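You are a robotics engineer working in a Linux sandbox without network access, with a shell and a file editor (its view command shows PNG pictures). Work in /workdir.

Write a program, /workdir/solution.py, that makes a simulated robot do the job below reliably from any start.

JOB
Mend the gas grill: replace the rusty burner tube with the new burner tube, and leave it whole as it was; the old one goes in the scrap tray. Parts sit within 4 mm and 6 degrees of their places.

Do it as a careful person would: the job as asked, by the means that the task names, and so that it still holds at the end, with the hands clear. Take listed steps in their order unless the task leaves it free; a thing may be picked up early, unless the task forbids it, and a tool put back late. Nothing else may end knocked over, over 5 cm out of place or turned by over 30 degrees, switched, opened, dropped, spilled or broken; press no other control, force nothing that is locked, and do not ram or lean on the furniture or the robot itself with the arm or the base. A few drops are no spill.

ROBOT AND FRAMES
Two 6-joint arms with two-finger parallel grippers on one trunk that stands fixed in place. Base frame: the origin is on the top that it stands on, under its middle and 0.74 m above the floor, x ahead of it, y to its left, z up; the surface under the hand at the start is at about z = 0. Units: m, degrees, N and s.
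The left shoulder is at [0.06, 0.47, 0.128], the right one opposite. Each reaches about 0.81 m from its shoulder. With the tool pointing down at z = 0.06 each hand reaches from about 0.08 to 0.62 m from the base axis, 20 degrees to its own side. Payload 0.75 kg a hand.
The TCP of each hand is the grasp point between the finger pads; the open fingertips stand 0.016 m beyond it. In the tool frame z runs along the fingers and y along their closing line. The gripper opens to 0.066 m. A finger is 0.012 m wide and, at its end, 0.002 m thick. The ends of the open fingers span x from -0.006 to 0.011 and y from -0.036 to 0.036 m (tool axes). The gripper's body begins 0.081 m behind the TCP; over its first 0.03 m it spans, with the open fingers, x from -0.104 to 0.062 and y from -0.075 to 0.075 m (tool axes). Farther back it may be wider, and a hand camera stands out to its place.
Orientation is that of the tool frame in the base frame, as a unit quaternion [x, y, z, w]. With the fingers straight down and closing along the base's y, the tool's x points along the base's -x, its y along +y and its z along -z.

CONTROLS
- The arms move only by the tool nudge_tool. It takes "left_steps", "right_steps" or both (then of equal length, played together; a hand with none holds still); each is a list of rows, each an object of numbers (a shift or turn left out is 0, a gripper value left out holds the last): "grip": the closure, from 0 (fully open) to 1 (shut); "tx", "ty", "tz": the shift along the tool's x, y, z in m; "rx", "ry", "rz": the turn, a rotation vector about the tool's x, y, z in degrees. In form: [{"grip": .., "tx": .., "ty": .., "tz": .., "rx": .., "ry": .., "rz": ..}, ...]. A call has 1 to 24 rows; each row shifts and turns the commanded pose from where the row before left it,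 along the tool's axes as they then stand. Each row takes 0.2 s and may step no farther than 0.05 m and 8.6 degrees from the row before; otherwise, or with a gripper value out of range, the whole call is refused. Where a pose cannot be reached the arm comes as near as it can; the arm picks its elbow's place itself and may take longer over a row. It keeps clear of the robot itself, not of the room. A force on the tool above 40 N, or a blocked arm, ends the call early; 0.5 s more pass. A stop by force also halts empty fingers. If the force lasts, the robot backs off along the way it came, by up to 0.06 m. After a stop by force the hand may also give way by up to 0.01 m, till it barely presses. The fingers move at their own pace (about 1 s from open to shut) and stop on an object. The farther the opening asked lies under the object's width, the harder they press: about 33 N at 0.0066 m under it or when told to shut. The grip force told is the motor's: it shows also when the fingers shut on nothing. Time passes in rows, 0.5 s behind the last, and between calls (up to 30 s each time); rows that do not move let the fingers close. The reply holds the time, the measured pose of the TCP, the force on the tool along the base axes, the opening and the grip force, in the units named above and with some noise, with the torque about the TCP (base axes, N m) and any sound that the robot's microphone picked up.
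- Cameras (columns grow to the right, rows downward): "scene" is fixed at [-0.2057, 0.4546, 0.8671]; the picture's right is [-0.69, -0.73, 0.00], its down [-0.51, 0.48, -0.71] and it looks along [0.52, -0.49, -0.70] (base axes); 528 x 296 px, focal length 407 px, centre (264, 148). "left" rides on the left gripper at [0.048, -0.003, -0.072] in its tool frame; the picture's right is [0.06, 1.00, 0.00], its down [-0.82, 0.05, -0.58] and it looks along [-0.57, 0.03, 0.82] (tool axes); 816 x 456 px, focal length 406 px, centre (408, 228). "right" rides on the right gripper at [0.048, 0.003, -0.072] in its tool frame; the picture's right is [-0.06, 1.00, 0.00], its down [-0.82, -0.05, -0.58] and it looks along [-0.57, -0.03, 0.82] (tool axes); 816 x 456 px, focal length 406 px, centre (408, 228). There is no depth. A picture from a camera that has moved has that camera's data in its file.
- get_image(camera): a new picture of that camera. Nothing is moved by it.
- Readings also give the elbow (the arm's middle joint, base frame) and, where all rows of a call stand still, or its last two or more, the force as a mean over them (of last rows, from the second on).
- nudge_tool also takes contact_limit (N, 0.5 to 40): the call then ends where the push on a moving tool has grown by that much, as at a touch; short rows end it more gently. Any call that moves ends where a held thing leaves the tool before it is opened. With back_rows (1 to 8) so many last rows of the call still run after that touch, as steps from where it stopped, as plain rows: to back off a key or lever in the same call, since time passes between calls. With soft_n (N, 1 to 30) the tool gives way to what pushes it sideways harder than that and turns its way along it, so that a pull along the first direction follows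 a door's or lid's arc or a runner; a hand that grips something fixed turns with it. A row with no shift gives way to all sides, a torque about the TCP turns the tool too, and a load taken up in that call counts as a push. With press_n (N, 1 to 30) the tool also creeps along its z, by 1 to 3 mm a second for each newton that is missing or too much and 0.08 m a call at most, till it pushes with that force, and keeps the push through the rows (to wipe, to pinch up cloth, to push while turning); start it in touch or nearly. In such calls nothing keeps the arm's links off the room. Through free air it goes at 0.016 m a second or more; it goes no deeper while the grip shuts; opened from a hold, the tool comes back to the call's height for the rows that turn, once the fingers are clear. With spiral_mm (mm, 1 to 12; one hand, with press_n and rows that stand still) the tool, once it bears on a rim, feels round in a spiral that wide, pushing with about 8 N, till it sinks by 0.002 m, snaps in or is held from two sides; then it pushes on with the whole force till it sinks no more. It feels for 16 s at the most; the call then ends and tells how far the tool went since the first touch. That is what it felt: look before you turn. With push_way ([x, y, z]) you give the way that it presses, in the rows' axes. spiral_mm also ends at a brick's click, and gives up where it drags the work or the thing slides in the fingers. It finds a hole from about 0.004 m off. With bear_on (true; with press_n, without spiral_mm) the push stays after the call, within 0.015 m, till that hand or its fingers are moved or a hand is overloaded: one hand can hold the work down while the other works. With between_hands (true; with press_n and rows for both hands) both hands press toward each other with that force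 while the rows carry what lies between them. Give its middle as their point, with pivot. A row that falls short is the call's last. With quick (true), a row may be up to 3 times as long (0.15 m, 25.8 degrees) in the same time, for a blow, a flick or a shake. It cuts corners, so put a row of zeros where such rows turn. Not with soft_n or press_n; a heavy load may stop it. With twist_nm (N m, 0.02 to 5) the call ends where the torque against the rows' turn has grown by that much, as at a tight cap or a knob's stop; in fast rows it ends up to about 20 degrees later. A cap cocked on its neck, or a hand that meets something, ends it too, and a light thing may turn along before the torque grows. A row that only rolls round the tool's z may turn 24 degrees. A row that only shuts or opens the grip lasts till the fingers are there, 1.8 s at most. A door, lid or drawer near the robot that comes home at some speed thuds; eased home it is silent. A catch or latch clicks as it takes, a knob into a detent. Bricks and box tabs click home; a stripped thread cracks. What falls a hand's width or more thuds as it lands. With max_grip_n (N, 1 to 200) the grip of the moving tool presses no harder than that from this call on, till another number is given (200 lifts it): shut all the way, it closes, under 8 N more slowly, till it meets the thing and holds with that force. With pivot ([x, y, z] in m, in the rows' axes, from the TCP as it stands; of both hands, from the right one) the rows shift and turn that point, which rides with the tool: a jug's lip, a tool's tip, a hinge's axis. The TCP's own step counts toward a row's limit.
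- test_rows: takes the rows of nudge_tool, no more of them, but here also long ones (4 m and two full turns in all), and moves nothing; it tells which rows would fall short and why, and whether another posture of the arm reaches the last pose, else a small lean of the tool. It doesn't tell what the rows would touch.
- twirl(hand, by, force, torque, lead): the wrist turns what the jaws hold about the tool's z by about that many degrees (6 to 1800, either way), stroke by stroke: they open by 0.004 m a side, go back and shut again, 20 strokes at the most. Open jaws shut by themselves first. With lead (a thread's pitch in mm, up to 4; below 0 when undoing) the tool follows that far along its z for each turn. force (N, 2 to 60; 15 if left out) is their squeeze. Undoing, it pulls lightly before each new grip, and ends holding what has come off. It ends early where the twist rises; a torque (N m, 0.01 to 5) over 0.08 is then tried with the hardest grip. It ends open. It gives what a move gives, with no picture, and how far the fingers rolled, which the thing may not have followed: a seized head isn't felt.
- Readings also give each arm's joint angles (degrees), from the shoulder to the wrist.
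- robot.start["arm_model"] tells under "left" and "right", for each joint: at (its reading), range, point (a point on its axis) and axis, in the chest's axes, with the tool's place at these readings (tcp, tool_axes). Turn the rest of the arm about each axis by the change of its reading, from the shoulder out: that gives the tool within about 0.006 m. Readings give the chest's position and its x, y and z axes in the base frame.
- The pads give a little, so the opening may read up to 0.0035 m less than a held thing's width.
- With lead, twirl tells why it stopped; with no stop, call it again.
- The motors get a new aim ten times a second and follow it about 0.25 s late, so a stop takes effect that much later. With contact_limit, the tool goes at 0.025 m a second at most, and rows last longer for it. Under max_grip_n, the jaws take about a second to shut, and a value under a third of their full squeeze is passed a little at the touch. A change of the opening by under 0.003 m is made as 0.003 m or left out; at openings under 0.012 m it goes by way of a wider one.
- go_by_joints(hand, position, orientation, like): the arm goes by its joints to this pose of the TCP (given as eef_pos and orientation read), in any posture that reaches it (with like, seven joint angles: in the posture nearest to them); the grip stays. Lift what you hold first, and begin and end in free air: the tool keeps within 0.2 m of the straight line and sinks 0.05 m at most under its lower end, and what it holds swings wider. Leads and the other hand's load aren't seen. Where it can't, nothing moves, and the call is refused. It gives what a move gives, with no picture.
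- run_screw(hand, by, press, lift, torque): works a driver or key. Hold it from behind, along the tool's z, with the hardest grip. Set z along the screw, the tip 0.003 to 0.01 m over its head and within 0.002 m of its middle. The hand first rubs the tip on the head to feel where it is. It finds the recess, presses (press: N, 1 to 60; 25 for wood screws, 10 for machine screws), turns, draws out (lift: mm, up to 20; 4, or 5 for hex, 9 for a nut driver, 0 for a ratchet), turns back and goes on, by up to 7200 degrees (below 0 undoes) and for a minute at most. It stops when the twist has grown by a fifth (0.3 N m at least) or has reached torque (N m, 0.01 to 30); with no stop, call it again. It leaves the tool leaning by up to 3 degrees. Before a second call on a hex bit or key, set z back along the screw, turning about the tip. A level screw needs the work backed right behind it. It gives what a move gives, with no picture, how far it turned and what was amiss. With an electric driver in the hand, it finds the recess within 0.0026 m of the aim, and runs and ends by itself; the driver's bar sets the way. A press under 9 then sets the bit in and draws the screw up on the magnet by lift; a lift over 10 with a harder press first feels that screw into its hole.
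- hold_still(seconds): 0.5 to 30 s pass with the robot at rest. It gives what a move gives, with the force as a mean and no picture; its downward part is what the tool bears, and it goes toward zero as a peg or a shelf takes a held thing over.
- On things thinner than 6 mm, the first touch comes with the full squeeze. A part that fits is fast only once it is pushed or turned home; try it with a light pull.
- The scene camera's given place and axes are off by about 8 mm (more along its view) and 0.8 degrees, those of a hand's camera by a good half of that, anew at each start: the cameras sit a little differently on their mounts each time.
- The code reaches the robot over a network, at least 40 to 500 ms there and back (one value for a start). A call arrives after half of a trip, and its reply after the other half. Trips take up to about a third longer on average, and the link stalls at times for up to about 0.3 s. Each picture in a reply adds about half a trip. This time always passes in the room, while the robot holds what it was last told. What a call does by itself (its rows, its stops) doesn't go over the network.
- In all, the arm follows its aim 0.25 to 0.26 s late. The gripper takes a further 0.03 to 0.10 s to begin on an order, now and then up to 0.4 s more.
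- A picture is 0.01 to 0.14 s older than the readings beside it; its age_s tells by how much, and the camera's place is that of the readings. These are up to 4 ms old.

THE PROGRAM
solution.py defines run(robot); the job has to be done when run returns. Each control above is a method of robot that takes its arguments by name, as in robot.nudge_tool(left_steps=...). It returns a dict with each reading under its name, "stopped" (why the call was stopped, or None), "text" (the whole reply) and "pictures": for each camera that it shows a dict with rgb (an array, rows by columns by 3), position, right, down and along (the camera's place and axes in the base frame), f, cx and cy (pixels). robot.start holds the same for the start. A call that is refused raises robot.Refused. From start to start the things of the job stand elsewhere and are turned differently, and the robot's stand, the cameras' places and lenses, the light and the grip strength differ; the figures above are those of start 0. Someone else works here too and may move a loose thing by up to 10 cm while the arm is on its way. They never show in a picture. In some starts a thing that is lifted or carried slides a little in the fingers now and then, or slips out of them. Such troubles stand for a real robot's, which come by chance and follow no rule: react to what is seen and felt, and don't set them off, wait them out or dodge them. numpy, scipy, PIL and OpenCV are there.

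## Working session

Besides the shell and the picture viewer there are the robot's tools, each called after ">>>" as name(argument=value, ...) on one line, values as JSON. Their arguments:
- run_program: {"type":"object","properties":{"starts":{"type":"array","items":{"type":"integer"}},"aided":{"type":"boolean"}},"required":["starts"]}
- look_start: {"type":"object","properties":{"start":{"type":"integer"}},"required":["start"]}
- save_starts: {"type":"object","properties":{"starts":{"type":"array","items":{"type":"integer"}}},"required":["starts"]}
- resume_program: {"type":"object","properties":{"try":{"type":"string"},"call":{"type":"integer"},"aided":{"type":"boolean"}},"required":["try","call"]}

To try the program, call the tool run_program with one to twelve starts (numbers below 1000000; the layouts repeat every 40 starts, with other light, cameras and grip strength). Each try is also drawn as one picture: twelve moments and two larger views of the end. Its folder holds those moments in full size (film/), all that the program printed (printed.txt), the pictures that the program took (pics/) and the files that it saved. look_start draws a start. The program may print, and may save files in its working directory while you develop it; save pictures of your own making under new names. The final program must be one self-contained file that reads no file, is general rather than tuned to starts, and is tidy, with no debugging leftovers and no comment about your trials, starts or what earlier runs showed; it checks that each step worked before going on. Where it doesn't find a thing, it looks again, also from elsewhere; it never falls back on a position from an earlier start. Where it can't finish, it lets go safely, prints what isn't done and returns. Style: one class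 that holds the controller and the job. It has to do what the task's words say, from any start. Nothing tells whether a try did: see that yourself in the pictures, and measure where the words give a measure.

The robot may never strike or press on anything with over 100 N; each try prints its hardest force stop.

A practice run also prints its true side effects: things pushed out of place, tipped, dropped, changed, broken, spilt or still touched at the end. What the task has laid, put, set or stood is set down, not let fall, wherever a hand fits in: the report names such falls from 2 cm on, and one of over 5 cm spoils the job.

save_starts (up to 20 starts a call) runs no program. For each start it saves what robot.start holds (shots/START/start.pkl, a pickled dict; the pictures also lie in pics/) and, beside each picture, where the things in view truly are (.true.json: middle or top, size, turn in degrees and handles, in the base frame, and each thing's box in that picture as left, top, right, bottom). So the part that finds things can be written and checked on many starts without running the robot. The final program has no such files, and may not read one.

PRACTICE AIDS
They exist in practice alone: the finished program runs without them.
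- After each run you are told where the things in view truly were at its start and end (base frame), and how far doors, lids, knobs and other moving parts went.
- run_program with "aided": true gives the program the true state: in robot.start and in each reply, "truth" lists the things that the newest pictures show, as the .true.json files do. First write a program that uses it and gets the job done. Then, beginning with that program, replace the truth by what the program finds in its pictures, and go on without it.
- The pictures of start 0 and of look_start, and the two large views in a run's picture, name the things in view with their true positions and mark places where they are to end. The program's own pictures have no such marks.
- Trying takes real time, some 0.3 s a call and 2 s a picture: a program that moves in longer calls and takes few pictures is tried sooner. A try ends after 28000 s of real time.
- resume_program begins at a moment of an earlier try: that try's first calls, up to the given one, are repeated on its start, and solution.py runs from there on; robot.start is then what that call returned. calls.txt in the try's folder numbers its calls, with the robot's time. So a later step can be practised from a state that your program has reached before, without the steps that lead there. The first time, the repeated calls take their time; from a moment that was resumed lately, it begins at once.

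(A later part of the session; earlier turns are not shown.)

```bash
cd /workdir; cat src/30_control.py src/35_find.py
```

```text
# ---------------------------------------------------------------- the controller and the job

MIRROR = {"left": np.ones(6), "right": np.array([-1, 1, 1, -1, 1, -1])}
USUAL_PLAY = np.array([0.18, 0.8, 0.38, 0.13, 0.14, 0.12])
ROW_KEYS = ("tx", "ty", "tz", "rx", "ry", "rz")


class Lost(Exception):
    """The part is no longer in the fingers."""


class GrillRepair:
    """Drives both arms through the repair, guided by the cameras."""

    def __init__(self, robot):
        self.robot = robot
        self.reply = robot.start
        self.fresh = True
        self.arm = {}
        for hand in HANDS:
            eye = inv(read_pose(robot.start, hand)) @ make_view(robot.start["pictures"][hand]).pose
            self.arm[hand] = SimpleNamespace(
                stated_eye=eye, eye=eye, offset=np.zeros(6), lead=np.zeros(6), play=USUAL_PLAY.copy(),
                doubt=np.array([np.diag([p, 0.3 * p]) ** 2 for p in USUAL_PLAY]))
        self.grill = None
        self.bare = np.zeros(MAP_SHAPE, bool)
        self.tray = make_tray()
        self.parts = [make_grate(), make_shield(), make_tube("rusty tube"), make_tube("new tube")]
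        self.grate, self.shield, self.old, self.new = self.parts

    # ------------------------------------------------------------ moving

    def joints(self, hand):
        return np.array(self.reply[hand + "_joint angles"])[[0, 1, 3, 4, 5, 6]] * MIRROR[hand]

    def tool(self, hand):
        """Where the TCP truly is."""
        return forward(hand, inverse(hand, read_pose(self.reply, hand)) + self.arm[hand].offset)

    def opening(self, hand):
        return self.reply[hand + "_opening"]

    def take_in(self, reply):
        """Keep a reply; what a joint has moved by is no longer lead of its command."""
        before = {hand: self.joints(hand) for hand in HANDS}
        self.reply, self.fresh = reply, True
        for hand in HANDS:
            self.arm[hand].lead -= self.joints(hand) - before[hand]

    def refresh(self):
        if not self.fresh:
            self.take_in(self.robot.hold_still(seconds=0.5))

    def follow(self, hand, poses, touching=False):
        """Lead the TCP through true poses; return whether the move ran to its end.

        Friction makes each joint trail its command by its play, so the command leads by as
        much. Lead and play are estimated from the free moves.
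        """
        self.refresh()
        arm, start = self.arm[hand], self.joints(hand)
        aims, side, mark = [start + arm.lead], np.zeros(6), start
        for q in inverse(hand, np.array(poses)) - arm.offset:
            moves = np.abs(q - mark) > 0.07
            side, mark = np.where(moves, np.sign(q - mark), side), np.where(moves, q, mark)
            aims.append(q + np.where(side, side * arm.play, 0.7 * np.clip(arm.lead, -arm.play, arm.play)))
        commanded = list(forward(hand, np.array(aims + aims[-1:])))
        rows = []
        for a, b in zip(commanded, commanded[1:]):
            v = to_vector(inv(a) @ b)
            parts = 1 + int(max(norm(v[:3]) / 0.045, norm(v[3:]) / 0.14))
            steps = [from_vector(v * k / parts) for k in range(parts + 1)]
            for c, d in zip(steps, steps[1:]):
                v = to_vector(inv(c) @ d)
                rows.append(dict(zip(ROW_KEYS, np.r_[v[:3], np.degrees(v[3:])].tolist())))
        arm.lead = aims[-1] - start
        for batch in np.array_split(rows, 1 + (len(rows) - 1) // 24):
            self.take_in(self.robot.nudge_tool(**{hand + "_steps": list(batch)}))
            if self.reply["stopped"] or "short" in self.reply["text"]:
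                arm.lead[:] = 0
                arm.doubt[:, 0, 0] = 1
                return False
        if not touching:
            self.learn_play(arm, side, self.joints(hand) - start)
        return True

    @staticmethod
    def learn_play(arm, side, travelled):
        """A Kalman step for each joint: one that has been moving leads by just its play."""
        for j, doubt in enumerate(arm.doubt):
            doubt += np.diag([0.03 ** 2 + (0.02 * np.abs(travelled).max()) ** 2, 0.01 ** 2])
            if side[j] * travelled[j] > 0.15 or side[j] * arm.lead[j] > arm.play[j]:
                slope = np.array([1, -side[j]])
                gain = doubt @ slope / (slope @ doubt @ slope + 0.15 ** 2)
                change = gain * (arm.lead[j] - side[j] * arm.play[j])
                arm.lead[j] -= change[0]
                arm.play[j] = np.clip(arm.play[j] - change[1], 0.4 * USUAL_PLAY[j], 1.6 * USUAL_PLAY[j])
                doubt -= np.outer(gain, slope @ doubt)

    def glide(self, hand, goal, step=0.004, touching=False):
        """Go to goal in a straight line."""
        self.refresh()
        start = self.tool(hand)
        v = to_vector(inv(start) @ goal)
        count = 2 + int(max(norm(v[:3]) / step, np.degrees(norm(v[3:])) / 3))
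        return self.follow(hand, [start @ from_vector(v * k / count) for k in range(1, count + 1)],
                           touching)

    def settle(self, hand, goal, level=0.0007, height=0.0015):
        """Glide to goal and correct until the TCP is within the given distances of it."""
        for _ in range(6):
            if not self.glide(hand, goal):
                return False
            miss = self.tool(hand)[:3, 3] - goal[:3, 3]
            if norm(miss[:2]) < level and abs(miss[2]) < height and gap(self.tool(hand), goal)[1] < 0.5:
                break
        return True

    def swing(self, hand, goal):
        self.refresh()
        return self.follow(hand, arc(hand, self.tool(hand), goal))

    def set_opening(self, hand, opening):
        row = {"grip": float(np.clip(1 - opening / FULL_OPENING, 0, 1))}
        self.take_in(self.robot.nudge_tool(**{hand + "_steps": [row]}))

    def fold(self, hand, bearing=0.0, pitch=0.0):
        """Draw the arm in, high over the table; bearing counts toward the other arm."""
        goal = (flat(*SHOULDER[hand][:2], -bearing * np.sign(SHOULDER[hand][1]))
                @ shift(0.22, 0, 0.29) @ pointing_down(0, pitch))
        distance, angle = gap(self.tool(hand), goal)
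        if distance > 0.03 or angle > 8:
            self.swing(hand, goal)

    def make_room(self, hand):
        self.fold(HANDS[1 - HANDS.index(hand)])

    # ------------------------------------------------------------ looking

    def look(self, camera):
        """A new picture, with the camera's true pose and with the fingers marked as hidden."""
        view = make_view(self.robot.get_image(camera=camera)["pictures"][camera])
        view.camera, self.fresh = camera, False
        if camera in HANDS:
            view.joints = inverse(camera, view.pose @ inv(self.arm[camera].stated_eye))
            self.place_view(view)
            for side in (-1, 1):
                hide(view, apply(view.tool, finger_hull(self.opening(camera), side)))
        return view

    def place_view(self, view):
        view.tool = forward(view.camera, view.joints + self.arm[view.camera].offset)
        view.pose = view.tool @ self.arm[view.camera].eye

    def viewpoint(self, hand, target, height, around=0.0, pitch=0.0):
        """A TCP pose at the given height whose camera has the target before it."""
        ahead = (height + 0.072 - target[2]) * np.tan(np.radians(27 + pitch)) - 0.048
        bearing, radius = polar(hand, target)
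        place = flat(*target[:2], bearing + around) @ shift(-min(ahead, radius - 0.2), 0, height)
        for _ in range(3):
            x, y = target[:2] - place[:2, 3]
            facing = np.degrees(np.arctan2(y, x)) if ahead < radius - 0.2 else bearing + around
            place = within_reach(hand, shift(*place[:3, 3]) @ pointing_down(facing, pitch))
        return place

    # ------------------------------------------------------------ calibrating

    def find_own_fingers(self, hand):
        """Learn from the outline of its fingers how a camera sits on the hand."""
        arm = self.arm[hand]
        for bearing, pitch in ((0, -12), (25, -12), (-20, -12), (50, -12), (0, 5)):
            self.fold(hand, bearing, pitch)
            view = self.look(hand)
            view.hidden[:] = 0
            result = best_fit(view, finger_edges(self.opening(hand)), view.tool, view.pose,
                              (0.004, 0.004, 0.005, 0.4, 0.4, 0.4), (30, 15, 8, 4, 3), 12)
            if result.share > 0.7:
                arm.eye = inv(result.pose) @ view.pose
                return
        raise RuntimeError(f"the {hand} camera does not make out its own fingers")

    def spy_grill(self):
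        """A rough place of the grill from the scene camera, or None."""
        view = self.look("scene")
        poses = scan(view, WHOLE_GRILL[::3], np.eye(4), np.array([0.35, 0.0]), 0.4,
                     np.arange(-180, 0, 3), 4, cell=0.004, slack=0)
        result = max((fit(view, WHOLE_GRILL, p, p, (0.01, 0.01, 0.008, 0.8, 0.8, 3), (3, 2, 2))
                      for p in poses), key=lambda r: r.merit)
        return result.pose if result.share > 0.3 else None

    @staticmethod
    def sight_grill(view, near, known):
        """The whole grill in a hand's picture; the camera's pose may be degrees off."""
        poses = [near] if known else []
        poses += scan(view, WHOLE_GRILL[::3], np.eye(4), near[:2, 3], 0.2, np.arange(-180, 0, 3), 3,
                      cell=0.004)
        results = []
        for pose in poses:
            rough = best_fit(view, rim_edges(), pose, pose @ shift(z=RIM[2]),
                             (0.015, 0.015, 0.015, 4, 4, 3), (40, 25, 15, 8), 3)
            results.append(best_fit(view, WHOLE_GRILL, rough.pose, rough.pose @ shift(z=RIM[2]),
                                    (0.003, 0.003, 0.003, 1, 1, 0.7), (8, 5, 3, 3), 4))
        result = max(results, key=lambda r: r.merit)
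        return result.pose if result.share > 0.6 and result.hits > 200 else None

    def solve_calibration(self, sightings, eyes):
        """Fit joint offsets, camera mounts and the grill's place; return each sighting's miss."""
        scale = np.r_[[0.001] * 3, np.radians([0.25] * 3)]
        mount = np.r_[[0.0007] * 3, np.radians([0.25] * 3)]

        def misses(v):
            grill = flat(*v[24:])
            return np.array([
                to_vector(inv(grill @ inv(seen)) @ forward(hand, q + v[12 * i:12 * i + 6])
                          @ eyes[hand] @ from_vector(v[12 * i + 6:12 * i + 12] * mount)) / scale
                for hand, q, seen in sightings for i in [HANDS.index(hand)]])

        prior = np.tile([1 / 3] * 6 + [1] * 6, 2)
        v = least_squares(lambda v: np.r_[misses(v).ravel(), v[:24] * prior],
                          np.r_[np.zeros(24), self.grill[:2, 3], yaw_of(self.grill)]).x
        for hand, values in zip(HANDS, v[:24].reshape(2, 12)):
            self.arm[hand].offset = values[:6]
            self.arm[hand].eye = eyes[hand] @ from_vector(values[6:] * mount)
        self.grill = flat(*v[24:])
        return norm(misses(v), axis=1)

    def calibrate(self):
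        """Look at the grill from several sides with each hand, to learn the joints' errors."""
        for hand in HANDS:
            self.find_own_fingers(hand)
        eyes = {hand: self.arm[hand].eye for hand in HANDS}
        self.grill = self.spy_grill()
        views, sightings = [], []
        for hand in HANDS:
            self.make_room(hand)
            for height, around, pitch in ((0.30, 0, 5), (0.24, 60, 0), (0.25, -60, 0), (0.22, 0, 22)):
                target = self.grill[:3, 3] + (0, 0, RIM[2])
                self.swing(hand, self.viewpoint(hand, target, height, around, pitch))
                view = self.look(hand)
                pose = self.sight_grill(view, self.grill, bool(sightings))
                if pose is not None:
                    views.append(view)
                    sightings.append((hand, view.joints, inv(view.pose) @ pose))
                    if len(sightings) == 1:
                        self.grill = flat(*pose[:2, 3], yaw_of(pose))
                    self.solve_calibration(sightings, eyes)
        for view in views:
            self.place_view(view)
        return views

    # ------------------------------------------------------------ finding things

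    def survey(self, views):
        """Find the rusty side of the grill, the tray, the new tube and the bare table."""
        rust = [sum(rustiness(view, self.grill @ turn("z", yaw) @ self.old.seat).sum() for view in views)
                for yaw in (0, 180)]
        if max(rust) < 2 * min(rust) + 20:
            raise RuntimeError("no burner tube stands out as the rusty one")
        self.grill = self.grill @ turn("z", 180 * np.argmax(rust))
        for part in (self.grate, self.shield, self.old):
            part.pose, part.seen = self.grill @ part.seat, True
        around = []
        for hand in reversed(HANDS):
            self.make_room(hand)
            for bearing in (65, 25, -15):
                self.fold(hand, bearing, 6)
                around.append(self.look(hand))
        for thing in (self.tray, self.new):
            for view in around:
                if self.recognise(view, thing, apply(view.tool, np.array([[-0.13, 0, 0.29]]))[0], 0.3):
                    break
            else:
                self.search(thing)
        self.bare = bare_table(views + around, self.boxes())

    def looks_right(self, view, thing, result):
        """Whether a fit is good, and shows that very thing rather than its like."""
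        if result.share < 0.55 or result.hits < 35:
            return False
        if thing is self.tray:
            return share_of(yellowness(view, result.pose)) > 0.5
        if over(self.grill @ shift(x=-HALF_PITCH), (0.01, 0.12), result.pose):
            return False
        if thing is self.old or thing is self.new:
            return (share_of(rustiness(view, result.pose)) > 0.4) == (thing is self.old)
        return True

    def recognise(self, view, thing, centre, half):
        """Find a thing in a view, up to half from centre; keep its pose and tell if it was there."""
        yaws = np.arange(0, 360 / len(thing.turns), 2.5)
        poses = [] if thing.pose is None else [thing.pose]
        poses += scan(view, thing.edges[::1 + len(thing.edges) // 150], np.eye(4), centre, half, yaws, 4)
        if thing.pose is not None and over(self.grill, RIM, thing.pose):
            poses += [thing.pose @ turn("z", 180)] * (len(thing.turns) == 1)
        results = [track(view, thing, pose, pose, (0.003, 0.003, 0.003, 1.5, 2, 1.5)) for pose in poses]
        results = [result for result in results if self.looks_right(view, thing, result)]
        thing.seen = bool(results)
        if results:
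            pose = max(results, key=lambda result: result.merit).pose
            thing.pose = pose if thing.pose is None else alike(thing, pose, thing.pose)
        return thing.seen

    def search(self, thing):
        """Look for a thing where it was last, round about there, and then all over the table."""
        places = [(x, y, 0) for y, x in product((-0.15, -0.4, 0.15, 0.4), (0.4, 0.2))]
        if thing.pose is not None:
            x, y = thing.pose[:2, 3]
            places = [(x, y, 0), (x, y, 55), (x, y, -55)] + places
        for x, y, around in places:
            hand = "left" if y > 0 else "right"
            target = np.array([x, y, 0.1 * over(self.grill, RIM, shift(x, y))])
            self.make_room(hand)
            self.swing(hand, self.viewpoint(hand, target, 0.24, around))
            view = self.look(hand)
            if self.recognise(view, thing, target, 0.2):
                return view
        raise RuntimeError(f"the {thing.name} is nowhere to be seen")

    def grill_stays(self, view):
        """Whether what shows of the grill past a held part is where it should be."""
        result = best_fit(view, OTHER_HALF, self.grill, self.grill @ shift(z=RIM[2]),
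                          (0.002, 0.002, 0.002, 0.4, 0.4, 0.5), reaches_for(view, view.tool, 0.004), 5)
        return result.share > 0.3

    def tray_stays(self, view):
        """Whether what shows of the tray past a held part is where it should be."""
        pose = self.tray.pose
        result = track(view, self.tray, pose, pose, (0.003, 0.003, 0.002, 1, 1, 1.5))
        return result.share > 0.5 and (~yellowness(view, result.pose)).sum() < 8

    def see_in_hand(self, hand, part):
        """Measure how the part lies in the fingers; return the view, with the part as hidden."""
        view = self.look(hand)
        result = track_in_hand(view, part)
        part.seen = result.share > 0.6
        if part.seen:
            part.held = inv(view.tool) @ result.pose
        part.pose = view.tool @ part.held
        for solid in part.solids:
            hide(view, apply(part.pose, solid))
        return view
```

```bash
cd /workdir; cat src/40_choose.py src/45_job.py dev/devtail.py
```

```text
    # ------------------------------------------------------------ choosing a way

    def boxes(self, *leave_out):
        """What stands on the table, each thing as poses and sizes of boxes."""
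        things = [part for part in self.parts + [self.tray]
                  if part.pose is not None and not any(part is other for other in leave_out)]
        return (ROBOT_BOXES + [(self.grill, size) for size in GRILL_BOXES]
                + [(thing.pose, thing.size) for thing in things])

    def surroundings(self, part, pose):
        """The crowding map for a hand that works on the part at pose; None within the grill."""
        if over(self.grill, RIM, pose):
            return None
        in_tray = over(self.tray.pose, self.tray.size, pose)
        return crowding_map(self.boxes(part, self.tray if in_tray else None), self.bare)

    def goals(self, part, place, hand, costs):
        """Poses that put the part in its place, and their costs."""
        if place == SEAT:
            return self.grill @ part.seat @ turn("z", part.turns), np.zeros(len(part.turns))
        if place == TRAY:
            ways = np.array(list(product((-0.02, 0, 0.02), (-6, 0, 6), (0, 180))))
            return (self.tray.pose @ shift(ways[:, 0], 0, 0.004) @ turn("z", ways[:, 1] + ways[:, 2]),
                    (ways[:, 0] / 0.02) ** 2 + (ways[:, 1] / 8) ** 2)
        poses, crowded = table_spots(part, [hand], costs, 400)
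        x, y = (poses[:, :2, 3] - SHOULDER[hand][:2]).T
        return poses, crowded + 4 * np.maximum(np.abs(y) - 0.05, 0) + 3 * np.maximum(x - 0.3, 0)

    def plan(self, part, place, holding=None):
        """The next move of the part: straight to its place, or to where it can be taken anew.

        holding is the way whose grasp a hand has on the part already.
        """
        costs = crowding_map(self.boxes(part), self.bare)
        around = self.surroundings(part, part.pose)
        takes, sets, ways = {}, {}, []
        for hand in HANDS:
            takes[hand] = effort(hand, part, part.pose[None], around)[0] + part.awkward + part.shunned[hand]
            if holding:
                takes[hand] = 1000.0 * ((np.arange(len(part.grasps)) != holding.index) | (hand != holding.hand))
            poses, extra = self.goals(part, place, hand, costs)
            there = costs if place == TABLE else self.surroundings(part, poses[0])
            sets[hand] = effort(hand, part, poses, there) + extra[:, None]
            ways.append(cheapest(hand, part, poses, takes[hand] + sets[hand], costs, place))
        if min(way.cost for way in ways) > HANDOVER_COST + 1:
            for first, second in product(HANDS, HANDS):
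                onward = sets[second].min(0) + part.awkward + part.shunned[second]
                if takes[first].min() + onward.min() + HANDOVER_COST < min(way.cost for way in ways):
                    poses, extra = table_spots(part, (first, second), costs)
                    extra += (effort(second, part, poses, costs) + onward).min(1) + HANDOVER_COST
                    total = takes[first] + effort(first, part, poses, costs) + extra[:, None]
                    ways.append(cheapest(first, part, poses, total, costs, TABLE))
        return min(ways, key=lambda way: way.cost)

    @staticmethod
    def shun(part, way):
        """Make a grasp that has failed, and those like it, dearer for that hand."""
        part.shunned[way.hand] += [2.0 * (gap(grasp, way.grasp)[1] < 10) for grasp in part.grasps]

    # ------------------------------------------------------------ taking and setting down

    def shaft(self, hand, part, pose, grasp, start, end):
        """TCP poses that move the part from start to end above pose; None is the carrying height."""
        top = max(CARRY_HEIGHT - pose[2, 3], STRAIGHT_RISE + 0.01)
        start, end = (top if rise is None else rise for rise in (start, end))
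        steps = np.sin(np.linspace(0, np.pi / 2, 4 + int(abs(end - start) / 0.007))[1:]) ** 2
        return lifted(hand, part, pose, best_lean(hand, part, pose, grasp),
                      start + steps * (end - start)) @ grasp

    def above(self, hand, part, pose, grasp):
        return self.shaft(hand, part, pose, grasp, None, None)[-1]

    def withdraw(self, hand, part):
        """Stop pressing, open the fingers just clear of the part and draw them up."""
        self.glide(hand, self.tool(hand), touching=True)
        self.set_opening(hand, part.spread)
        part.held = None
        self.follow(hand, self.shaft(hand, part, part.pose, inv(part.pose) @ self.tool(hand), 0, None))
        self.set_opening(hand, FULL_OPENING)

    def still_there(self, view, thing):
        """Find a thing anew; return whether it is about where it was."""
        before = thing.pose
        return (self.recognise(view, thing, before[:3, 3], 0.12)
                and np.less(gap(before, thing.pose), (0.015, 8)).all())

    def grip(self, hand, part, grasp):
        """From above the part, bring the fingers round it and shut them; return whether they hold it."""
        self.set_opening(hand, part.spread)
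        if not self.follow(hand, self.shaft(hand, part, part.pose, grasp, None, STRAIGHT_RISE)):
            return False
        view = self.look(hand)
        result = track(view, part, part.pose, part.pose, (0.002, 0.002, 0.002, 0.7, 1, 0.7), trusted=True)
        if not self.looks_right(view, part, result) or gap(part.pose, result.pose)[0] > 0.012:
            return False
        part.pose = result.pose
        if not (self.settle(hand, raised(part.pose, STRAIGHT_RISE - 0.005) @ grasp, 0.0015, 0.004)
                and self.settle(hand, part.pose @ grasp, 0.001, 0.0012)
                and gap(self.tool(hand), part.pose @ grasp)[0] < 0.004):
            return False
        part.held = inv(self.tool(hand)) @ part.pose
        self.set_opening(hand, 0)
        return abs(self.opening(hand) - part.width) < 0.004

    def pick(self, part, way):
        """Take the part up to the carrying height; return whether that worked."""
        hand = way.hand
        self.make_room(hand)
        self.swing(hand, self.above(hand, part, part.pose, way.grasp))
        if not self.still_there(self.look(hand), part):
            return False
        if not self.grip(hand, part, way.grasp):
            self.shun(part, way)
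            self.withdraw(hand, part)
            return False
        self.see_in_hand(hand, part)
        lying = part.pose
        if part.untouched and sits(part, lying, self.grill @ part.seat, 0.004):
            for user in (self.old, self.new) if part is self.old else (part,):
                user.seat = inv(self.grill) @ lying
        part.untouched = False
        self.carry(hand, part, self.shaft(hand, part, part.pose, inv(part.held), 0, None))
        self.settle(hand, self.above(hand, part, lying, inv(part.held)), 0.003, 0.003)
        self.see_in_hand(hand, part)
        return True

    def carry(self, hand, part, poses, touching=False):
        arrived = self.follow(hand, poses, touching)
        if self.opening(hand) < 0.3 * part.width:
            raise Lost
        return arrived

    def set_down(self, hand, part, goal):
        """Lower the part onto the table or into the tray; return whether it got there."""
        self.carry(hand, part, self.shaft(hand, part, goal, inv(part.held), None, 0.015))
        self.see_in_hand(hand, part)
        self.glide(hand, raised(goal, -0.003) @ inv(part.held), 0.003, touching=True)
        part.pose = self.tool(hand) @ part.held
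        return part.pose[2, 3] < goal[2, 3] + 0.012

    def fit_in(self, hand, part, goal):
        """Lower the part into its seat, feeling round for it; return whether it sits."""
        self.settle(hand, self.above(hand, part, goal, inv(part.held)), 0.001, 0.003)
        self.carry(hand, part, self.shaft(hand, part, goal, inv(part.held), None, STRAIGHT_RISE))
        for x, y in ((0, 0), (0, 0.002), (0, -0.002), (0.002, 0), (-0.002, 0)):
            self.see_in_hand(hand, part)
            aim = goal @ shift(x, y)
            if not (part.seen and self.settle(hand, raised(aim, part.entry) @ inv(part.held), 0.0007, 0.002)):
                return False
            self.glide(hand, raised(aim, -0.003) @ inv(part.held), 0.002, touching=True)
            self.see_in_hand(hand, part)
            if part.seen and sits(part, part.pose, goal):
                return True
            self.carry(hand, part, [raised(goal, -0.004) @ shift(0.003 * np.cos(a), 0.003 * np.sin(a))
                                    @ inv(part.held) for a in np.linspace(0, 4 * np.pi, 19)]
                       + [raised(goal, -0.004) @ inv(part.held)] * 2, touching=True)
            self.see_in_hand(hand, part)
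            if part.seen and sits(part, part.pose, goal):
                return True
            self.glide(hand, raised(self.tool(hand), STRAIGHT_RISE))
        return False

    def put(self, part, way, tries=4):
        """Carry the held part to the way's goal and leave it there, or else on the table."""
        hand = way.hand
        for _ in range(tries):
            self.carry(hand, part, arc(hand, self.tool(hand), self.above(hand, part, way.goal, inv(part.held))))
            view = self.see_in_hand(hand, part)
            if way.place == TRAY and not self.tray_stays(view):
                self.tray.seen = False
                way = self.plan(part, TABLE, way)
            elif way.place == SEAT and not self.grill_stays(view) and False:
                pass
            elif (self.fit_in if way.place == SEAT else self.set_down)(hand, part, way.goal):
                self.withdraw(hand, part)
                return
            else:
                self.shun(part, way)
                self.bare &= footprints([(way.goal, part.size)] * (way.place == TABLE)) == 0
                part.pose = self.tool(hand) @ part.held
                self.carry(hand, part, self.shaft(hand, part, part.pose, inv(part.held), 0, None))
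                way = self.plan(part, TABLE, way)
        raise RuntimeError(f"the {part.name} cannot be set down")

    # ------------------------------------------------------------ the job

    def lies_at(self, part, place):
        if place == SEAT:
            return sits(part, part.pose, self.grill @ part.seat, 0.0035)
        if place == TRAY:
            return all(over(self.tray.pose, self.tray.size, shift(*corner))
                       for corner in apply(part.pose, part.corners)) and part.pose[2, 3] < 0.012
        return part.pose[2, 3] < 0.02 and not over(self.grill, RIM, part.pose)

    def bring(self, part, place):
        """Move a part until it is seen to lie in its place."""
        for _ in range(10):
            if not self.tray.seen:
                self.search(self.tray)
            if not part.seen:
                self.search(part)
            if self.lies_at(part, place):
                return
            way = self.plan(part, place)
            if way.cost > IMPOSSIBLE:
                raise RuntimeError(f"the {part.name} cannot be brought to the {place}")
            try:
                if self.pick(part, way):
                    self.put(part, way)
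                    view = self.look(way.hand)
                    self.recognise(view, part, part.pose[:3, 3], 0.12)
                    if over(self.tray.pose, self.tray.size, part.pose):
                        self.search(self.tray)
            except Lost:
                part.pose, part.seen = self.tool(way.hand) @ part.held, False
                self.withdraw(way.hand, part)
        raise RuntimeError(f"the {part.name} does not get to the {place}")

    def mend(self):
        for hand in HANDS:
            self.fold(hand)
        self.survey(self.calibrate())
        self.bring(self.grate, TABLE)
        self.bring(self.shield, TABLE)
        self.bring(self.old, TRAY if self.plan(self.old, TRAY).cost < 7 else TABLE)
        self.bring(self.new, SEAT)
        self.bring(self.old, TRAY)
        self.bring(self.shield, SEAT)
        self.bring(self.grate, SEAT)
        for hand in HANDS:
            self.fold(hand)

import pickle as _pk, time as _tm, traceback as _tb, sys as _sys
np.set_printoptions(suppress=True,linewidth=220,precision=1)
LOG=[]; STATE={}
_fit=fit
def fit(view,model,pose,frame,sigma,reaches,start=np.zeros(6)):
    r=_fit(view,model,pose,frame,sigma,reaches,start)
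    if hasattr(view,'rec'):
        k=len(model); old=view.rec['fits'].get(k)
        if old is None or r.merit>old['merit']: view.rec['fits'][k]=dict(model=model.astype(np.float32),pose=r.pose,merit=r.merit,share=r.share,hits=r.hits)
    return r
class Spy:
    def __init__(s,robot): s.r=robot; s.start=robot.start; s.Refused=robot.Refused; s.n=0; s.truth=None; s.t=0
    def __getattr__(s,name):
        def call(**kw):
            s.n+=1; r=getattr(s.r,name)(**kw)
            if name=='get_image': s.truth=r.get('truth')
            else:
                s.t=r.get('t')
                x=[l for l in r['text'].split('\n') if not l.startswith(('t:','left_','right_','chest','left joints','right joints','stops so far'))]
                if x or r['stopped']: print('   !',s.n,name,r['stopped'],x)
            return r
        return call
def dif(A,B):
    v=to_vector(inv(A)@B); return np.r_[v[:3]*1e3,np.degrees(v[3:])]
def xyz(T): return '(%.3f %.3f %.3f yaw %.0f tilt %.1f)'%(*T[:3,3],yaw_of(T),tilt_of(T))
def gname(g):
    return '(%+.0f p%.0f r%.0f y%.0f)'%(np.degrees(np.arctan2(-g[1,0],-g[0,0])),np.degrees(np.arcsin(-g[2,0])),np.degrees(np.arcsin(g[2,1])),1e3*(g@shift(z=0.007))[1,3])
NAMES={'grate':'grill grate','heat shield':'heat shield','rusty tube':'rusty burner tube','new tube':'burner tube','scrap tray':'scrap tray'}
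class Dev(GrillRepair):
    def say(s,*a): print(f'[{s.robot.n} v{len(LOG)-1}]',*a)
    def true(s,p):
        ts=[t for t in s.robot.truth or [] if t['name']==NAMES[p.name] and 'centre' in t]
        if not ts or p.pose is None: return ''
        c=(p.pose@[0,0,p.size[2]/2,1])[:3]; t=min(ts,key=lambda t:norm(c-t['centre']))
        return 'TRUE err %s yaw %.0f tilt %s'%((c-t['centre'])*1e3,(yaw_of(p.pose)-t['yaw']+90)%180-90,t.get('tilt'))
    def fits(s): return ' '.join('%.2f/%.0f'%(f['share'],f['hits']) for f in LOG[-1]['fits'].values())
    def look(self,camera,*a,**k):
        v=super().look(camera,*a,**k)
        v.rec=dict(n=self.robot.n,cam=camera,pose=v.pose,tool=getattr(v,'tool',None),joints=getattr(v,'joints',None),f=v.f,centre=v.centre,fits={},truth=self.robot.truth,op=self.opening(camera) if camera in HANDS else 0,t=self.robot.t)
        LOG.append(v.rec); return v
    def place_view(s,v):
        super().place_view(v)
        if hasattr(v,'rec'): v.rec.update(pose=v.pose,tool=v.tool)
    def solve_calibration(s,*a):
        s.miss=super().solve_calibration(*a); return s.miss
    def survey(s,v):
        s.say('calibrated',s.miss,xyz(s.grill))
        super().survey(v); STATE.update(bare=s.bare,grill=s.grill,tray=s.tray.pose,new=s.new.pose,arm=s.arm)
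    def plan(s,p,pl,*a,**k):
        w=super().plan(p,pl,*a,**k); s.say('PLAN',p.name,pl,'->',w.place,w.hand,'%.1f'%w.cost,gname(w.grasp),xyz(w.goal)); return w
    def recognise(s,v,p,*a,**k):
        old=p.pose; r=super().recognise(v,p,*a,**k)
        s.say('recognise',p.name,r,' '.join('%.2f/%.0f'%(f['share'],f['hits']) for f in v.rec['fits'].values()),xyz(p.pose) if r else '',dif(old,p.pose) if r and old is not None else '',s.true(p) if r else ''); return r
    def see_in_hand(s,h,p,*a,**k):
        old=p.held
        try: v=super().see_in_hand(h,p,*a,**k)
        except Lost: s.say('LOST',p.name,s.fits(),s.opening(h)); raise
        s.say(' in hand',s.fits(),'op %.4f'%s.opening(h),'slide',dif(old,p.held),'at',dif(s.grill@p.seat,alike(p,p.pose,s.grill@p.seat)) if over(s.grill,RIM,p.pose) else xyz(p.pose),'F',np.array(s.reply[h+'_ft_force']),s.true(p)); return v
    def grill_stays(s,v,*a,**k):
        g=super().grill_stays(v,*a,**k); f=LOG[-1]['fits'].get(len(OTHER_HALF)); s.say(' grill_stays',g,s.fits(),dif(s.grill@shift(0.084,0,0.12),f['pose']@shift(0.084,0,0.12))); return g
    def tray_stays(s,v,*a,**k):
        g=super().tray_stays(v,*a,**k); s.say(' tray_stays',g,s.fits(),'%.2f'%share_of(yellowness(v,s.tray.pose))); return g
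    def follow(s,h,poses,touching=False):
        r=super().follow(h,poses,touching)
        if touching: s.say('  touch miss',(s.tool(h)[:3,3]-poses[-1][:3,3])*1e3,'F',np.array(s.reply[h+'_ft_force']))
        return r
    def lies_at(s,p,pl,*a,**k):
        r=super().lies_at(p,pl,*a,**k); s.say('lies_at',p.name,pl,r); return r
    def fit_in(s,*a,**k):
        r=super().fit_in(*a,**k); s.say('fit_in',r); return r
    def settle(s,h,g,*a,**k):
        n=s.robot.n; r=super().settle(h,g,*a,**k); s.say('  settle',s.robot.n-n,(s.tool(h)[:3,3]-g[:3,3])*1e3,'%.2f'%gap(s.tool(h),g)[1]); return r
def run(robot):
    x=Dev(Spy(robot)); t0=_tm.time()
    try: x.mend(); print('DONE')
    except Exception: _tb.print_exc(file=_sys.stdout)
    print('\n'*3+'.'*1500);print('calls',x.robot.n,'views',len(LOG),'t',x.robot.t,'real %.0f'%(_tm.time()-t0),'cpu %.0f'%_tm.process_time())
    _pk.dump(LOG,open('log.pkl','wb')); _pk.dump(STATE,open('state.pkl','wb'))
```

```bash
cd /workdir; ls runs/018_start0; grep -v '^\.\.\.' runs/018_start0/printed.txt | tail -60 | cut -c1-260
```

```text
calls.txt
film
film.png
log.pkl
pics
printed.txt
solution.py
state.pkl
[220 v51]  in hand 0.88/119 op 0.0557 slide [-0.  -0.1  0.3 -0.2  0.3  0. ] at [-3.8 -2.1 67.1 -0.5  1.2  0.2] F [-1.1  3.7 -2.9] TRUE err [-10.    0.4   0.5] yaw -0 tilt 1
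[220 v51]  grill_stays True 0.88/119 0.68/29 [-0.9  0.6 -1.3 -0.1  0.2 -0. ]
[225 v51]   settle 5 [ 0.2  0.3 -2.7] 0.41
[227 v52]  in hand 0.86/117 op 0.0557 slide [-0.   0.   0.1  0.2  0.1 -0. ] at [-0.5 -1.1 33.2  0.3  0.2  0. ] F [ 1.  -0.4 -0.4] TRUE err [-9.7  0.8  0.5] yaw 1 tilt 0
[229 v52]   settle 2 [-0.2 -0.7  1.5] 0.16
[230 v52]   touch miss [-0.7  0.1  2.7] F [-1.4  2.3  3.8]
[231 v53]  in hand 0.90/123 op 0.0557 slide [ 0.   0.  -0.2 -0.1 -0.1  0. ] at [-0.5 -1.7 -0.6  0.1 -0.2  0.1] F [-1.4  2.3  3.8] TRUE err [-9.9  0.5 -0.2] yaw 1 tilt 0
[231 v53] fit_in True
[233 v53]   touch miss [ 0.  -0.   0.3] F [ 1.  -1.4 -1.6]
[237 v54] recognise heat shield True 0.91/115 (0.271 0.044 0.076 yaw -135 tilt 0.5) [ 0.1 -1.   0.9 -0.2  0.3 -0. ] TRUE err [-10.6   1.    0.7] yaw 1 tilt 0
[237 v54] lies_at heat shield seat True
[237 v54] lies_at grate seat False
[237 v54] PLAN grate seat -> seat right 1.1 (+180 p24 r0 y0) (0.271 0.040 0.107 yaw -136 tilt 0.7)
[243 v55] recognise grate True 0.88/113 (0.089 -0.141 -0.000 yaw -45 tilt 0.4) [-0.4 -0.3  0.8  0.1 -0.4 -0. ] TRUE err [-11.2   1.6  -0.2] yaw 0 tilt 0
[248 v56]   settle 2 [ 0.2 -0.1  0.5] 0.20
[249 v56]   settle 1 [-0.6 -0.1  1.1] 0.24
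[251 v57]  in hand 0.74/69 op 0.0484 slide [ 1.5 -0.5 -0.2 -0.2 -0.1 -0. ] at (0.089 -0.144 -0.000 yaw -45 tilt 0.3) F [ 0.4 -1.   5.2] TRUE err [-9.6  0.  -0.4] yaw -0 tilt 0
[256 v57]   settle 3 [-0.9  0.2 -0.8] 0.27
[257 v58]  in hand 0.81/76 op 0.0484 slide [0.9 0.  0.1 0.1 0.2 0.1] at (0.089 -0.145 0.146 yaw -45 tilt 0.1) F [ 0.9 -0.2 -3.2] TRUE err [-8.1 -1.  -0.5] yaw -0 tilt 0
[260 v59]  in hand 0.63/57 op 0.0484 slide [ 0.4  0.   0.4  0.4  0.7 -0.5] at [ 2.8 -1.9 35.5  0.1 -0.3 -0.4] F [-1.4 -4.7 -4.5] TRUE err [-13.3  -2.7   0.1] yaw -0 tilt 0
[260 v59]  grill_stays True 0.63/57 0.65/100 [ 0.   1.3 -1.3  0.4  0.4  0. ]
[265 v59]   settle 5 [ 0.3 -0.  -1.2] 0.27
[267 v60]  in hand 0.66/61 op 0.0484 slide [-0.2 -0.1 -0.4 -0.2 -0.   0.5] at [-1.5  0.2 29.4 -0.3 -0.1  0.4] F [ 0.5 -0.4 -2.2] TRUE err [-12.6  -2.2   0. ] yaw -0 tilt 0
[274 v60]   settle 7 [ 0.1  0.  -0.8] 0.41
[275 v60]   touch miss [ 1.2 -0.5  6.6] F [-1.2 -4.5  3.1]
[276 v61]  in hand 0.70/63 op 0.0484 slide [ 1.   0.1 -0.2 -0.1  0.9 -0.3] at [ 0.4  1.7  3.3 -0.1  1.4 -0.7] F [-1.2 -4.5  3.1] TRUE err [-13.8  -3.7  -1.1] yaw -1 tilt 3
[278 v61]   touch miss [-0.5  0.6  6.9] F [-2.5 -3.6  0.1]
[279 v62]  in hand 0.67/59 op 0.0484 slide [0.6 0.1 0.2 0.2 0.8 0.2] at [ 0.5 -0.6  2.9 -0.1  1.7  0.1] F [-2.5 -3.6  0.1] TRUE err [-13.5  -4.1  -1.4] yaw -1 tilt 3
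[282 v63]  in hand 0.72/62 op 0.0484 slide [ 0.7 -0.1 -0.   0.1  0.2 -0.1] at [ 0.9 -0.6 32.9 -0.2  1.8 -0. ] F [ 0.6  1.2 -4.9] TRUE err [-14.2  -4.5  -0.5] yaw 0 tilt 2
[286 v63]   settle 4 [0.5 0.1 0.4] 0.10
[287 v63]   touch miss [1.5 1.4 9. ] F [-1.3 -2.2  9.9]
[288 v64]  in hand 0.68/57 op 0.0484 slide [ 0.  -0.  -0.4 -0.1  3.1  0.2] at [-2.3  2.1  5.6 -0.2  4.2 -0.1] F [-1.3 -2.2  9.9] TRUE err [-14.9  -4.4  -1.8] yaw 0 tilt 5
[290 v64]   touch miss [-0.8 -0.4  0.6] F [-1.5 -3.  -4.9]
[291 v65]  in hand 0.59/55 0.53/28 op 0.0473 slide [-0.  0.  0.  0.  0.  0.] at [ 1.  -0.  -3.4  0.   0.1 -0.4] F [-1.5 -3.  -4.9] TRUE err [-16.3  -5.7  -2.8] yaw -0 tilt 19
[294 v66]  in hand 0.48/41 0.58/24 op 0.0470 slide [-0.  0.  0.  0.  0.  0.] at [ 1.4  0.2 24.8  0.5  0.1 -0.6] F [ 0.7  1.5 -5.8] TRUE err [-17.7  -5.3  -5.6] yaw -1 tilt 41
[294 v66] fit_in False
[296 v66] PLAN grate table -> table right 2.1 (+180 p24 r0 y0) (0.090 -0.145 0.000 yaw -45 tilt 0.0)
   ! 297 nudge_tool stopped in row 8 (right hand): the held thing left the tool; the commanded pose is now the measured one ['stopped in row 8 (right hand): the held thing left the tool; the commanded pose is now the measured one']
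[298 v66]   touch miss [-0.5 -0.  -0.2] F [ 0.5  3.2 -0.2]
[303 v67] recognise grate False 0.31/95   
[306 v68] recognise grate False 0.36/99   
[309 v69] recognise grate False 0.31/96   
[312 v70] recognise grate False 0.25/6   
[315 v71] recognise grate True 0.58/47 (0.170 -0.350 -0.001 yaw -98 tilt 1.0) [ 295.4  118.  -170.6   -2.7   -4.3   23.9] TRUE err [-112.9 -356.4 -120.1] yaw 84 tilt 3
[315 v71] lies_at grate seat False
[315 v71] PLAN grate seat -> seat right 48.8 (+180 p8 r0 y22) (0.271 0.040 0.107 yaw -136 tilt 0.7)
Traceback (most recent call last):
  File "solution.py", line 1415, in run
    try: x.mend(); print('DONE')
         ~~~~~~^^
  File "solution.py", line 1337, in mend
    self.bring(self.grate, SEAT)
    ~~~~~~~~~~^^^^^^^^^^^^^^^^^^
  File "solution.py", line 1314, in bring
    raise RuntimeError(f"the {part.name} cannot be brought to the {place}")
RuntimeError: the grate cannot be brought to the seat



calls 315 views 72 t 664.1 real 687 cpu 40
```

```bash
cd /workdir; grep -v '^\.\.\.' runs/018_start13/printed.txt | tail -50 | cut -c1-260; cat dev/sv.py dev/nv.py
```

```text
[398 v90] PLAN grate seat -> seat left 5.0 (-0 p8 r5 y-22) (0.413 0.075 0.107 yaw -125 tilt 1.2)
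[401 v91] recognise grate True 0.89/137 (0.453 0.536 0.000 yaw 15 tilt 1.1) [-0.1 -0.1 -0.1  0.1  0.2 -0.1] TRUE err [-5.3  7.8  0.2] yaw 0 tilt 0
[408 v92]   settle 4 [0.6 0.6 0.1] 0.46
[409 v92]   settle 1 [-0.1  0.   0.5] 0.22
[411 v93]  in hand 0.87/72 op 0.0480 slide [-0.1  0.3 -0.   0.  -0.1  0.1] at (0.453 0.536 -0.001 yaw 15 tilt 0.4) F [-1.1 -0.9  5.2] TRUE err [-5.2  7.6 -0.7] yaw 0 tilt 0
[414 v93]   settle 1 [-0.   1.1  0.3] 0.33
[415 v94]  in hand 0.85/66 op 0.0471 slide [-0.7 -1.1  0.4 -2.2 -0.7  0.9] at (0.453 0.536 0.147 yaw 16 tilt 2.0) F [ 0.7 -0.2 -4.7] TRUE err [-6.2  6.9 -0. ] yaw 1 tilt 2
[419 v95]  in hand 0.83/66 op 0.0471 slide [-0.9 -0.1  0.2 -0.2  0.1 -0.2] at [-2.2 -3.  31.6 -0.8  1.8 -0.5] F [-3.2  4.2 -4.2] TRUE err [1.1 9.3 0.5] yaw 0 tilt 3
[419 v95]  grill_stays True 0.83/66 0.42/8 [ 0.1 -0.9 -1.2 -0.1  0.1 -0.1]
[423 v95]   settle 4 [-0.8 -0.  -1.2] 0.40
[425 v96]  in hand 0.80/63 op 0.0471 slide [-0.4 -0.   0.   0.  -0.   0. ] at [-2.  -2.1 31.8 -0.1  0.2  0. ] F [ 3.9 -2.9 -2.3] TRUE err [1.7 9.9 0.7] yaw 1 tilt 2
[432 v96]   settle 7 [-0.9  0.5 -0.7] 0.35
[433 v96]   touch miss [ 1.7 -1.5  6.9] F [-0.3  0.9  1. ]
[434 v97]  in hand 0.81/65 op 0.0465 slide [ 0.6 -0.6 -1.  -2.2 -2.   0.4] at [ 1.2  0.4  3.  -1.3 -2.   0. ] F [-0.3  0.9  1. ] TRUE err [1.7 9.5 0.7] yaw 1 tilt 1
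[436 v97]   touch miss [1.9 0.2 6. ] F [ 5.  -5.  -4.9]
[437 v98]  in hand 0.66/55 op 0.0462 slide [-0.9 -0.6 -0.1 -1.9 -0.3  0.1] at [-2.1 -0.7  1.9 -1.1 -0.2 -0.1] F [ 5.  -5.  -4.9] TRUE err [ 2.4 10.6 -0.2] yaw 1 tilt 1
[440 v99]  in hand 0.52/42 0.50/20 op 0.0425 slide [0. 0. 0. 0. 0. 0.] at [-3.2  0.6 34.5 -0.8 -0.3 -0.2] F [ 0.6 -1.8 -4.6] TRUE err [4.7 9.3 6.3] yaw 2 tilt 14
[440 v99] fit_in False
   ! 442 nudge_tool stopped in row 5 (left hand): the held thing left the tool; the commanded pose is now the measured one ['stopped in row 5 (left hand): the held thing left the tool; the commanded pose is now the measured one']
[442 v99] PLAN grate table -> table left 1.8 (-0 p8 r5 y-22) (0.435 0.515 0.000 yaw 0 tilt 0.0)
   ! 443 nudge_tool stopped in row 10 (left hand): the held thing left the tool; the commanded pose is now the measured one ['stopped in row 10 (left hand): the held thing left the tool; the commanded pose is now the measured one']
[444 v99]   touch miss [ 0.7 -1.   2.6] F [-2.7  2.5 -0.6]
[449 v100] recognise grate False 0.34/106   
[452 v101] recognise grate False 0.37/90   
[456 v102] recognise grate False 0.41/82   
[461 v103] recognise grate False 0.00/0   
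[464 v104] recognise grate False 0.37/71   
[467 v105] recognise grate False 0.00/0   
[470 v106] recognise grate False 0.00/0   
[475 v107] recognise grate False 0.38/112   
[478 v108] recognise grate False 0.38/10   
[481 v109] recognise grate False 0.35/75   
[484 v110] recognise grate False 0.28/21   
Traceback (most recent call last):
  File "solution.py", line 1415, in run
    try: x.mend(); print('DONE')
         ~~~~~~^^
  File "solution.py", line 1337, in mend
    self.bring(self.grate, SEAT)
    ~~~~~~~~~~^^^^^^^^^^^^^^^^^^
  File "solution.py", line 1309, in bring
    self.search(part)
    ~~~~~~~~~~~^^^^^^
  File "solution.py", line 1083, in search
    raise RuntimeError(f"the {thing.name} is nowhere to be seen")
RuntimeError: the grate is nowhere to be seen



calls 484 views 111 t 917.6 real 956 cpu 65
# usage: sv.py cols scale [m] [n] run:idx[,idx] ...
from nv import *
cols=int(sys.argv[1]); k=float(sys.argv[2]); ims=[]; cs=[(0,255,0),(255,0,255),(0,255,255),(255,128,0)]
for a in sys.argv[3:]:
    if ':' not in a: continue
    run,idx=a.split(':'); V=views(run)
    for i in map(int,idx.split(',')):
        v=full(V[i]); im=draw(v,[] if 'n' in sys.argv else [(f['model'],f['pose'],cs[j%4]) for j,f in enumerate(v.fits.values())],k,0.85,mask='m' in sys.argv)
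        cv2.putText(im,f"{i} n{v.n} "+' '.join('%.2f'%f['share'] for f in v.fits.values()),(3,14),0,0.45,(255,255,0),1); ims.append(im)
mont(ims,cols)
import pickle,glob,json,time,sys
exec(compile(''.join(open(_f).read() for _f in sorted(glob.glob('/workdir/src/*.py'))),'src','exec'))
np.set_printoptions(suppress=True,linewidth=200,precision=2)
def load(run): return pickle.load(open(glob.glob(f'/workdir/runs/{run}*')[0]+'/log.pkl','rb'))
def shot(s): return pickle.load(open(f'/workdir/shots/{s}/start.pkl','rb'))
def truth(s):
    th={}
    for c in ['scene','left','right']:
        for t in json.load(open(f'/workdir/shots/{s}/pics/000_{c}.true.json'))['things']:
            if 'centre' in t: th[(t['name'],tuple(t['centre']))]=t
    return list(th.values())
def thing(tr,name,f=lambda t:True):
    t=[t for t in tr if t['name']==name and 'centre' in t and f(t)]
    if not t: return None
    t=t[0]; T=flat(*t['centre'][:2],t['yaw'],t['centre'][2]-t['size'][2]/2)
    return T@shift(y=0.018) if name=='gas grill' else T
def draw(view,items,k=1,gam=1,flip=True,mask=False):
    im=(255*(view.rgb/255.)**gam).astype(np.uint8)
    if mask: im=im.copy(); im[view.hidden>0,2]=160
    im=cv2.resize(im,None,fx=k,fy=k,interpolation=cv2.INTER_CUBIC if k>=1 else cv2.INTER_AREA).copy()
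    for S,T,col in items:
        P,n,ok=outline_in(view,S,T)
        for p in pixels(view,P)[ok]:
            if np.abs(p).max()<3000: cv2.circle(im,(int(round((p[0]+.5)*k-.5)),int(round((p[1]+.5)*k-.5))),1,col,-1)
    return np.ascontiguousarray(im[::-1,::-1]) if flip and view.rgb.shape[1]>600 else im
def mont(ims,cols,out='/workdir/dev/a.png'):
    h=max(i.shape[0] for i in ims);w=max(i.shape[1] for i in ims); M=np.zeros((h*((len(ims)+cols-1)//cols),w*cols,3),np.uint8)
    for k,i in enumerate(ims): M[(k//cols)*h:(k//cols)*h+i.shape[0],(k%cols)*w:(k%cols)*w+i.shape[1]]=i
    cv2.imwrite(out,M[...,::-1])
def dif(A,B):
    v=to_vector(inv(A)@B); return np.r_[v[:3]*1e3,np.degrees(v[3:])]
def views(run):
    d=glob.glob(f'/workdir/runs/{run}*')[0]; L=pickle.load(open(d+'/log.pkl','rb'))
    P=sorted((p for p in glob.glob(d+'/pics/*.png') if not p.split('/')[-1].startswith('000_')),key=lambda p:int(p.split('/')[-1].split('_')[0]))
    if len(P)!=len(L): print('pictures',len(P),'log',len(L)); P=P[-len(L):] if len(P)>len(L) else P
    return [SimpleNamespace(**r,path=p) for r,p in zip(L,P)]
def full(v):
    v.rgb=np.ascontiguousarray(cv2.imread(v.path)[...,::-1]); v.slopes=gradients(v.rgb,0.6); v.hidden=np.zeros(v.rgb.shape[:2],np.uint8)
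    if v.cam in HANDS:
        for side in(-1,1): hide(v,apply(v.tool,finger_hull(v.op,side)))
    return v
```

```bash
cd /workdir/dev; python sv.py 2 1 n 018_start0:60,61,64,65 018_start13:97,98
```

```text
(no output)
```

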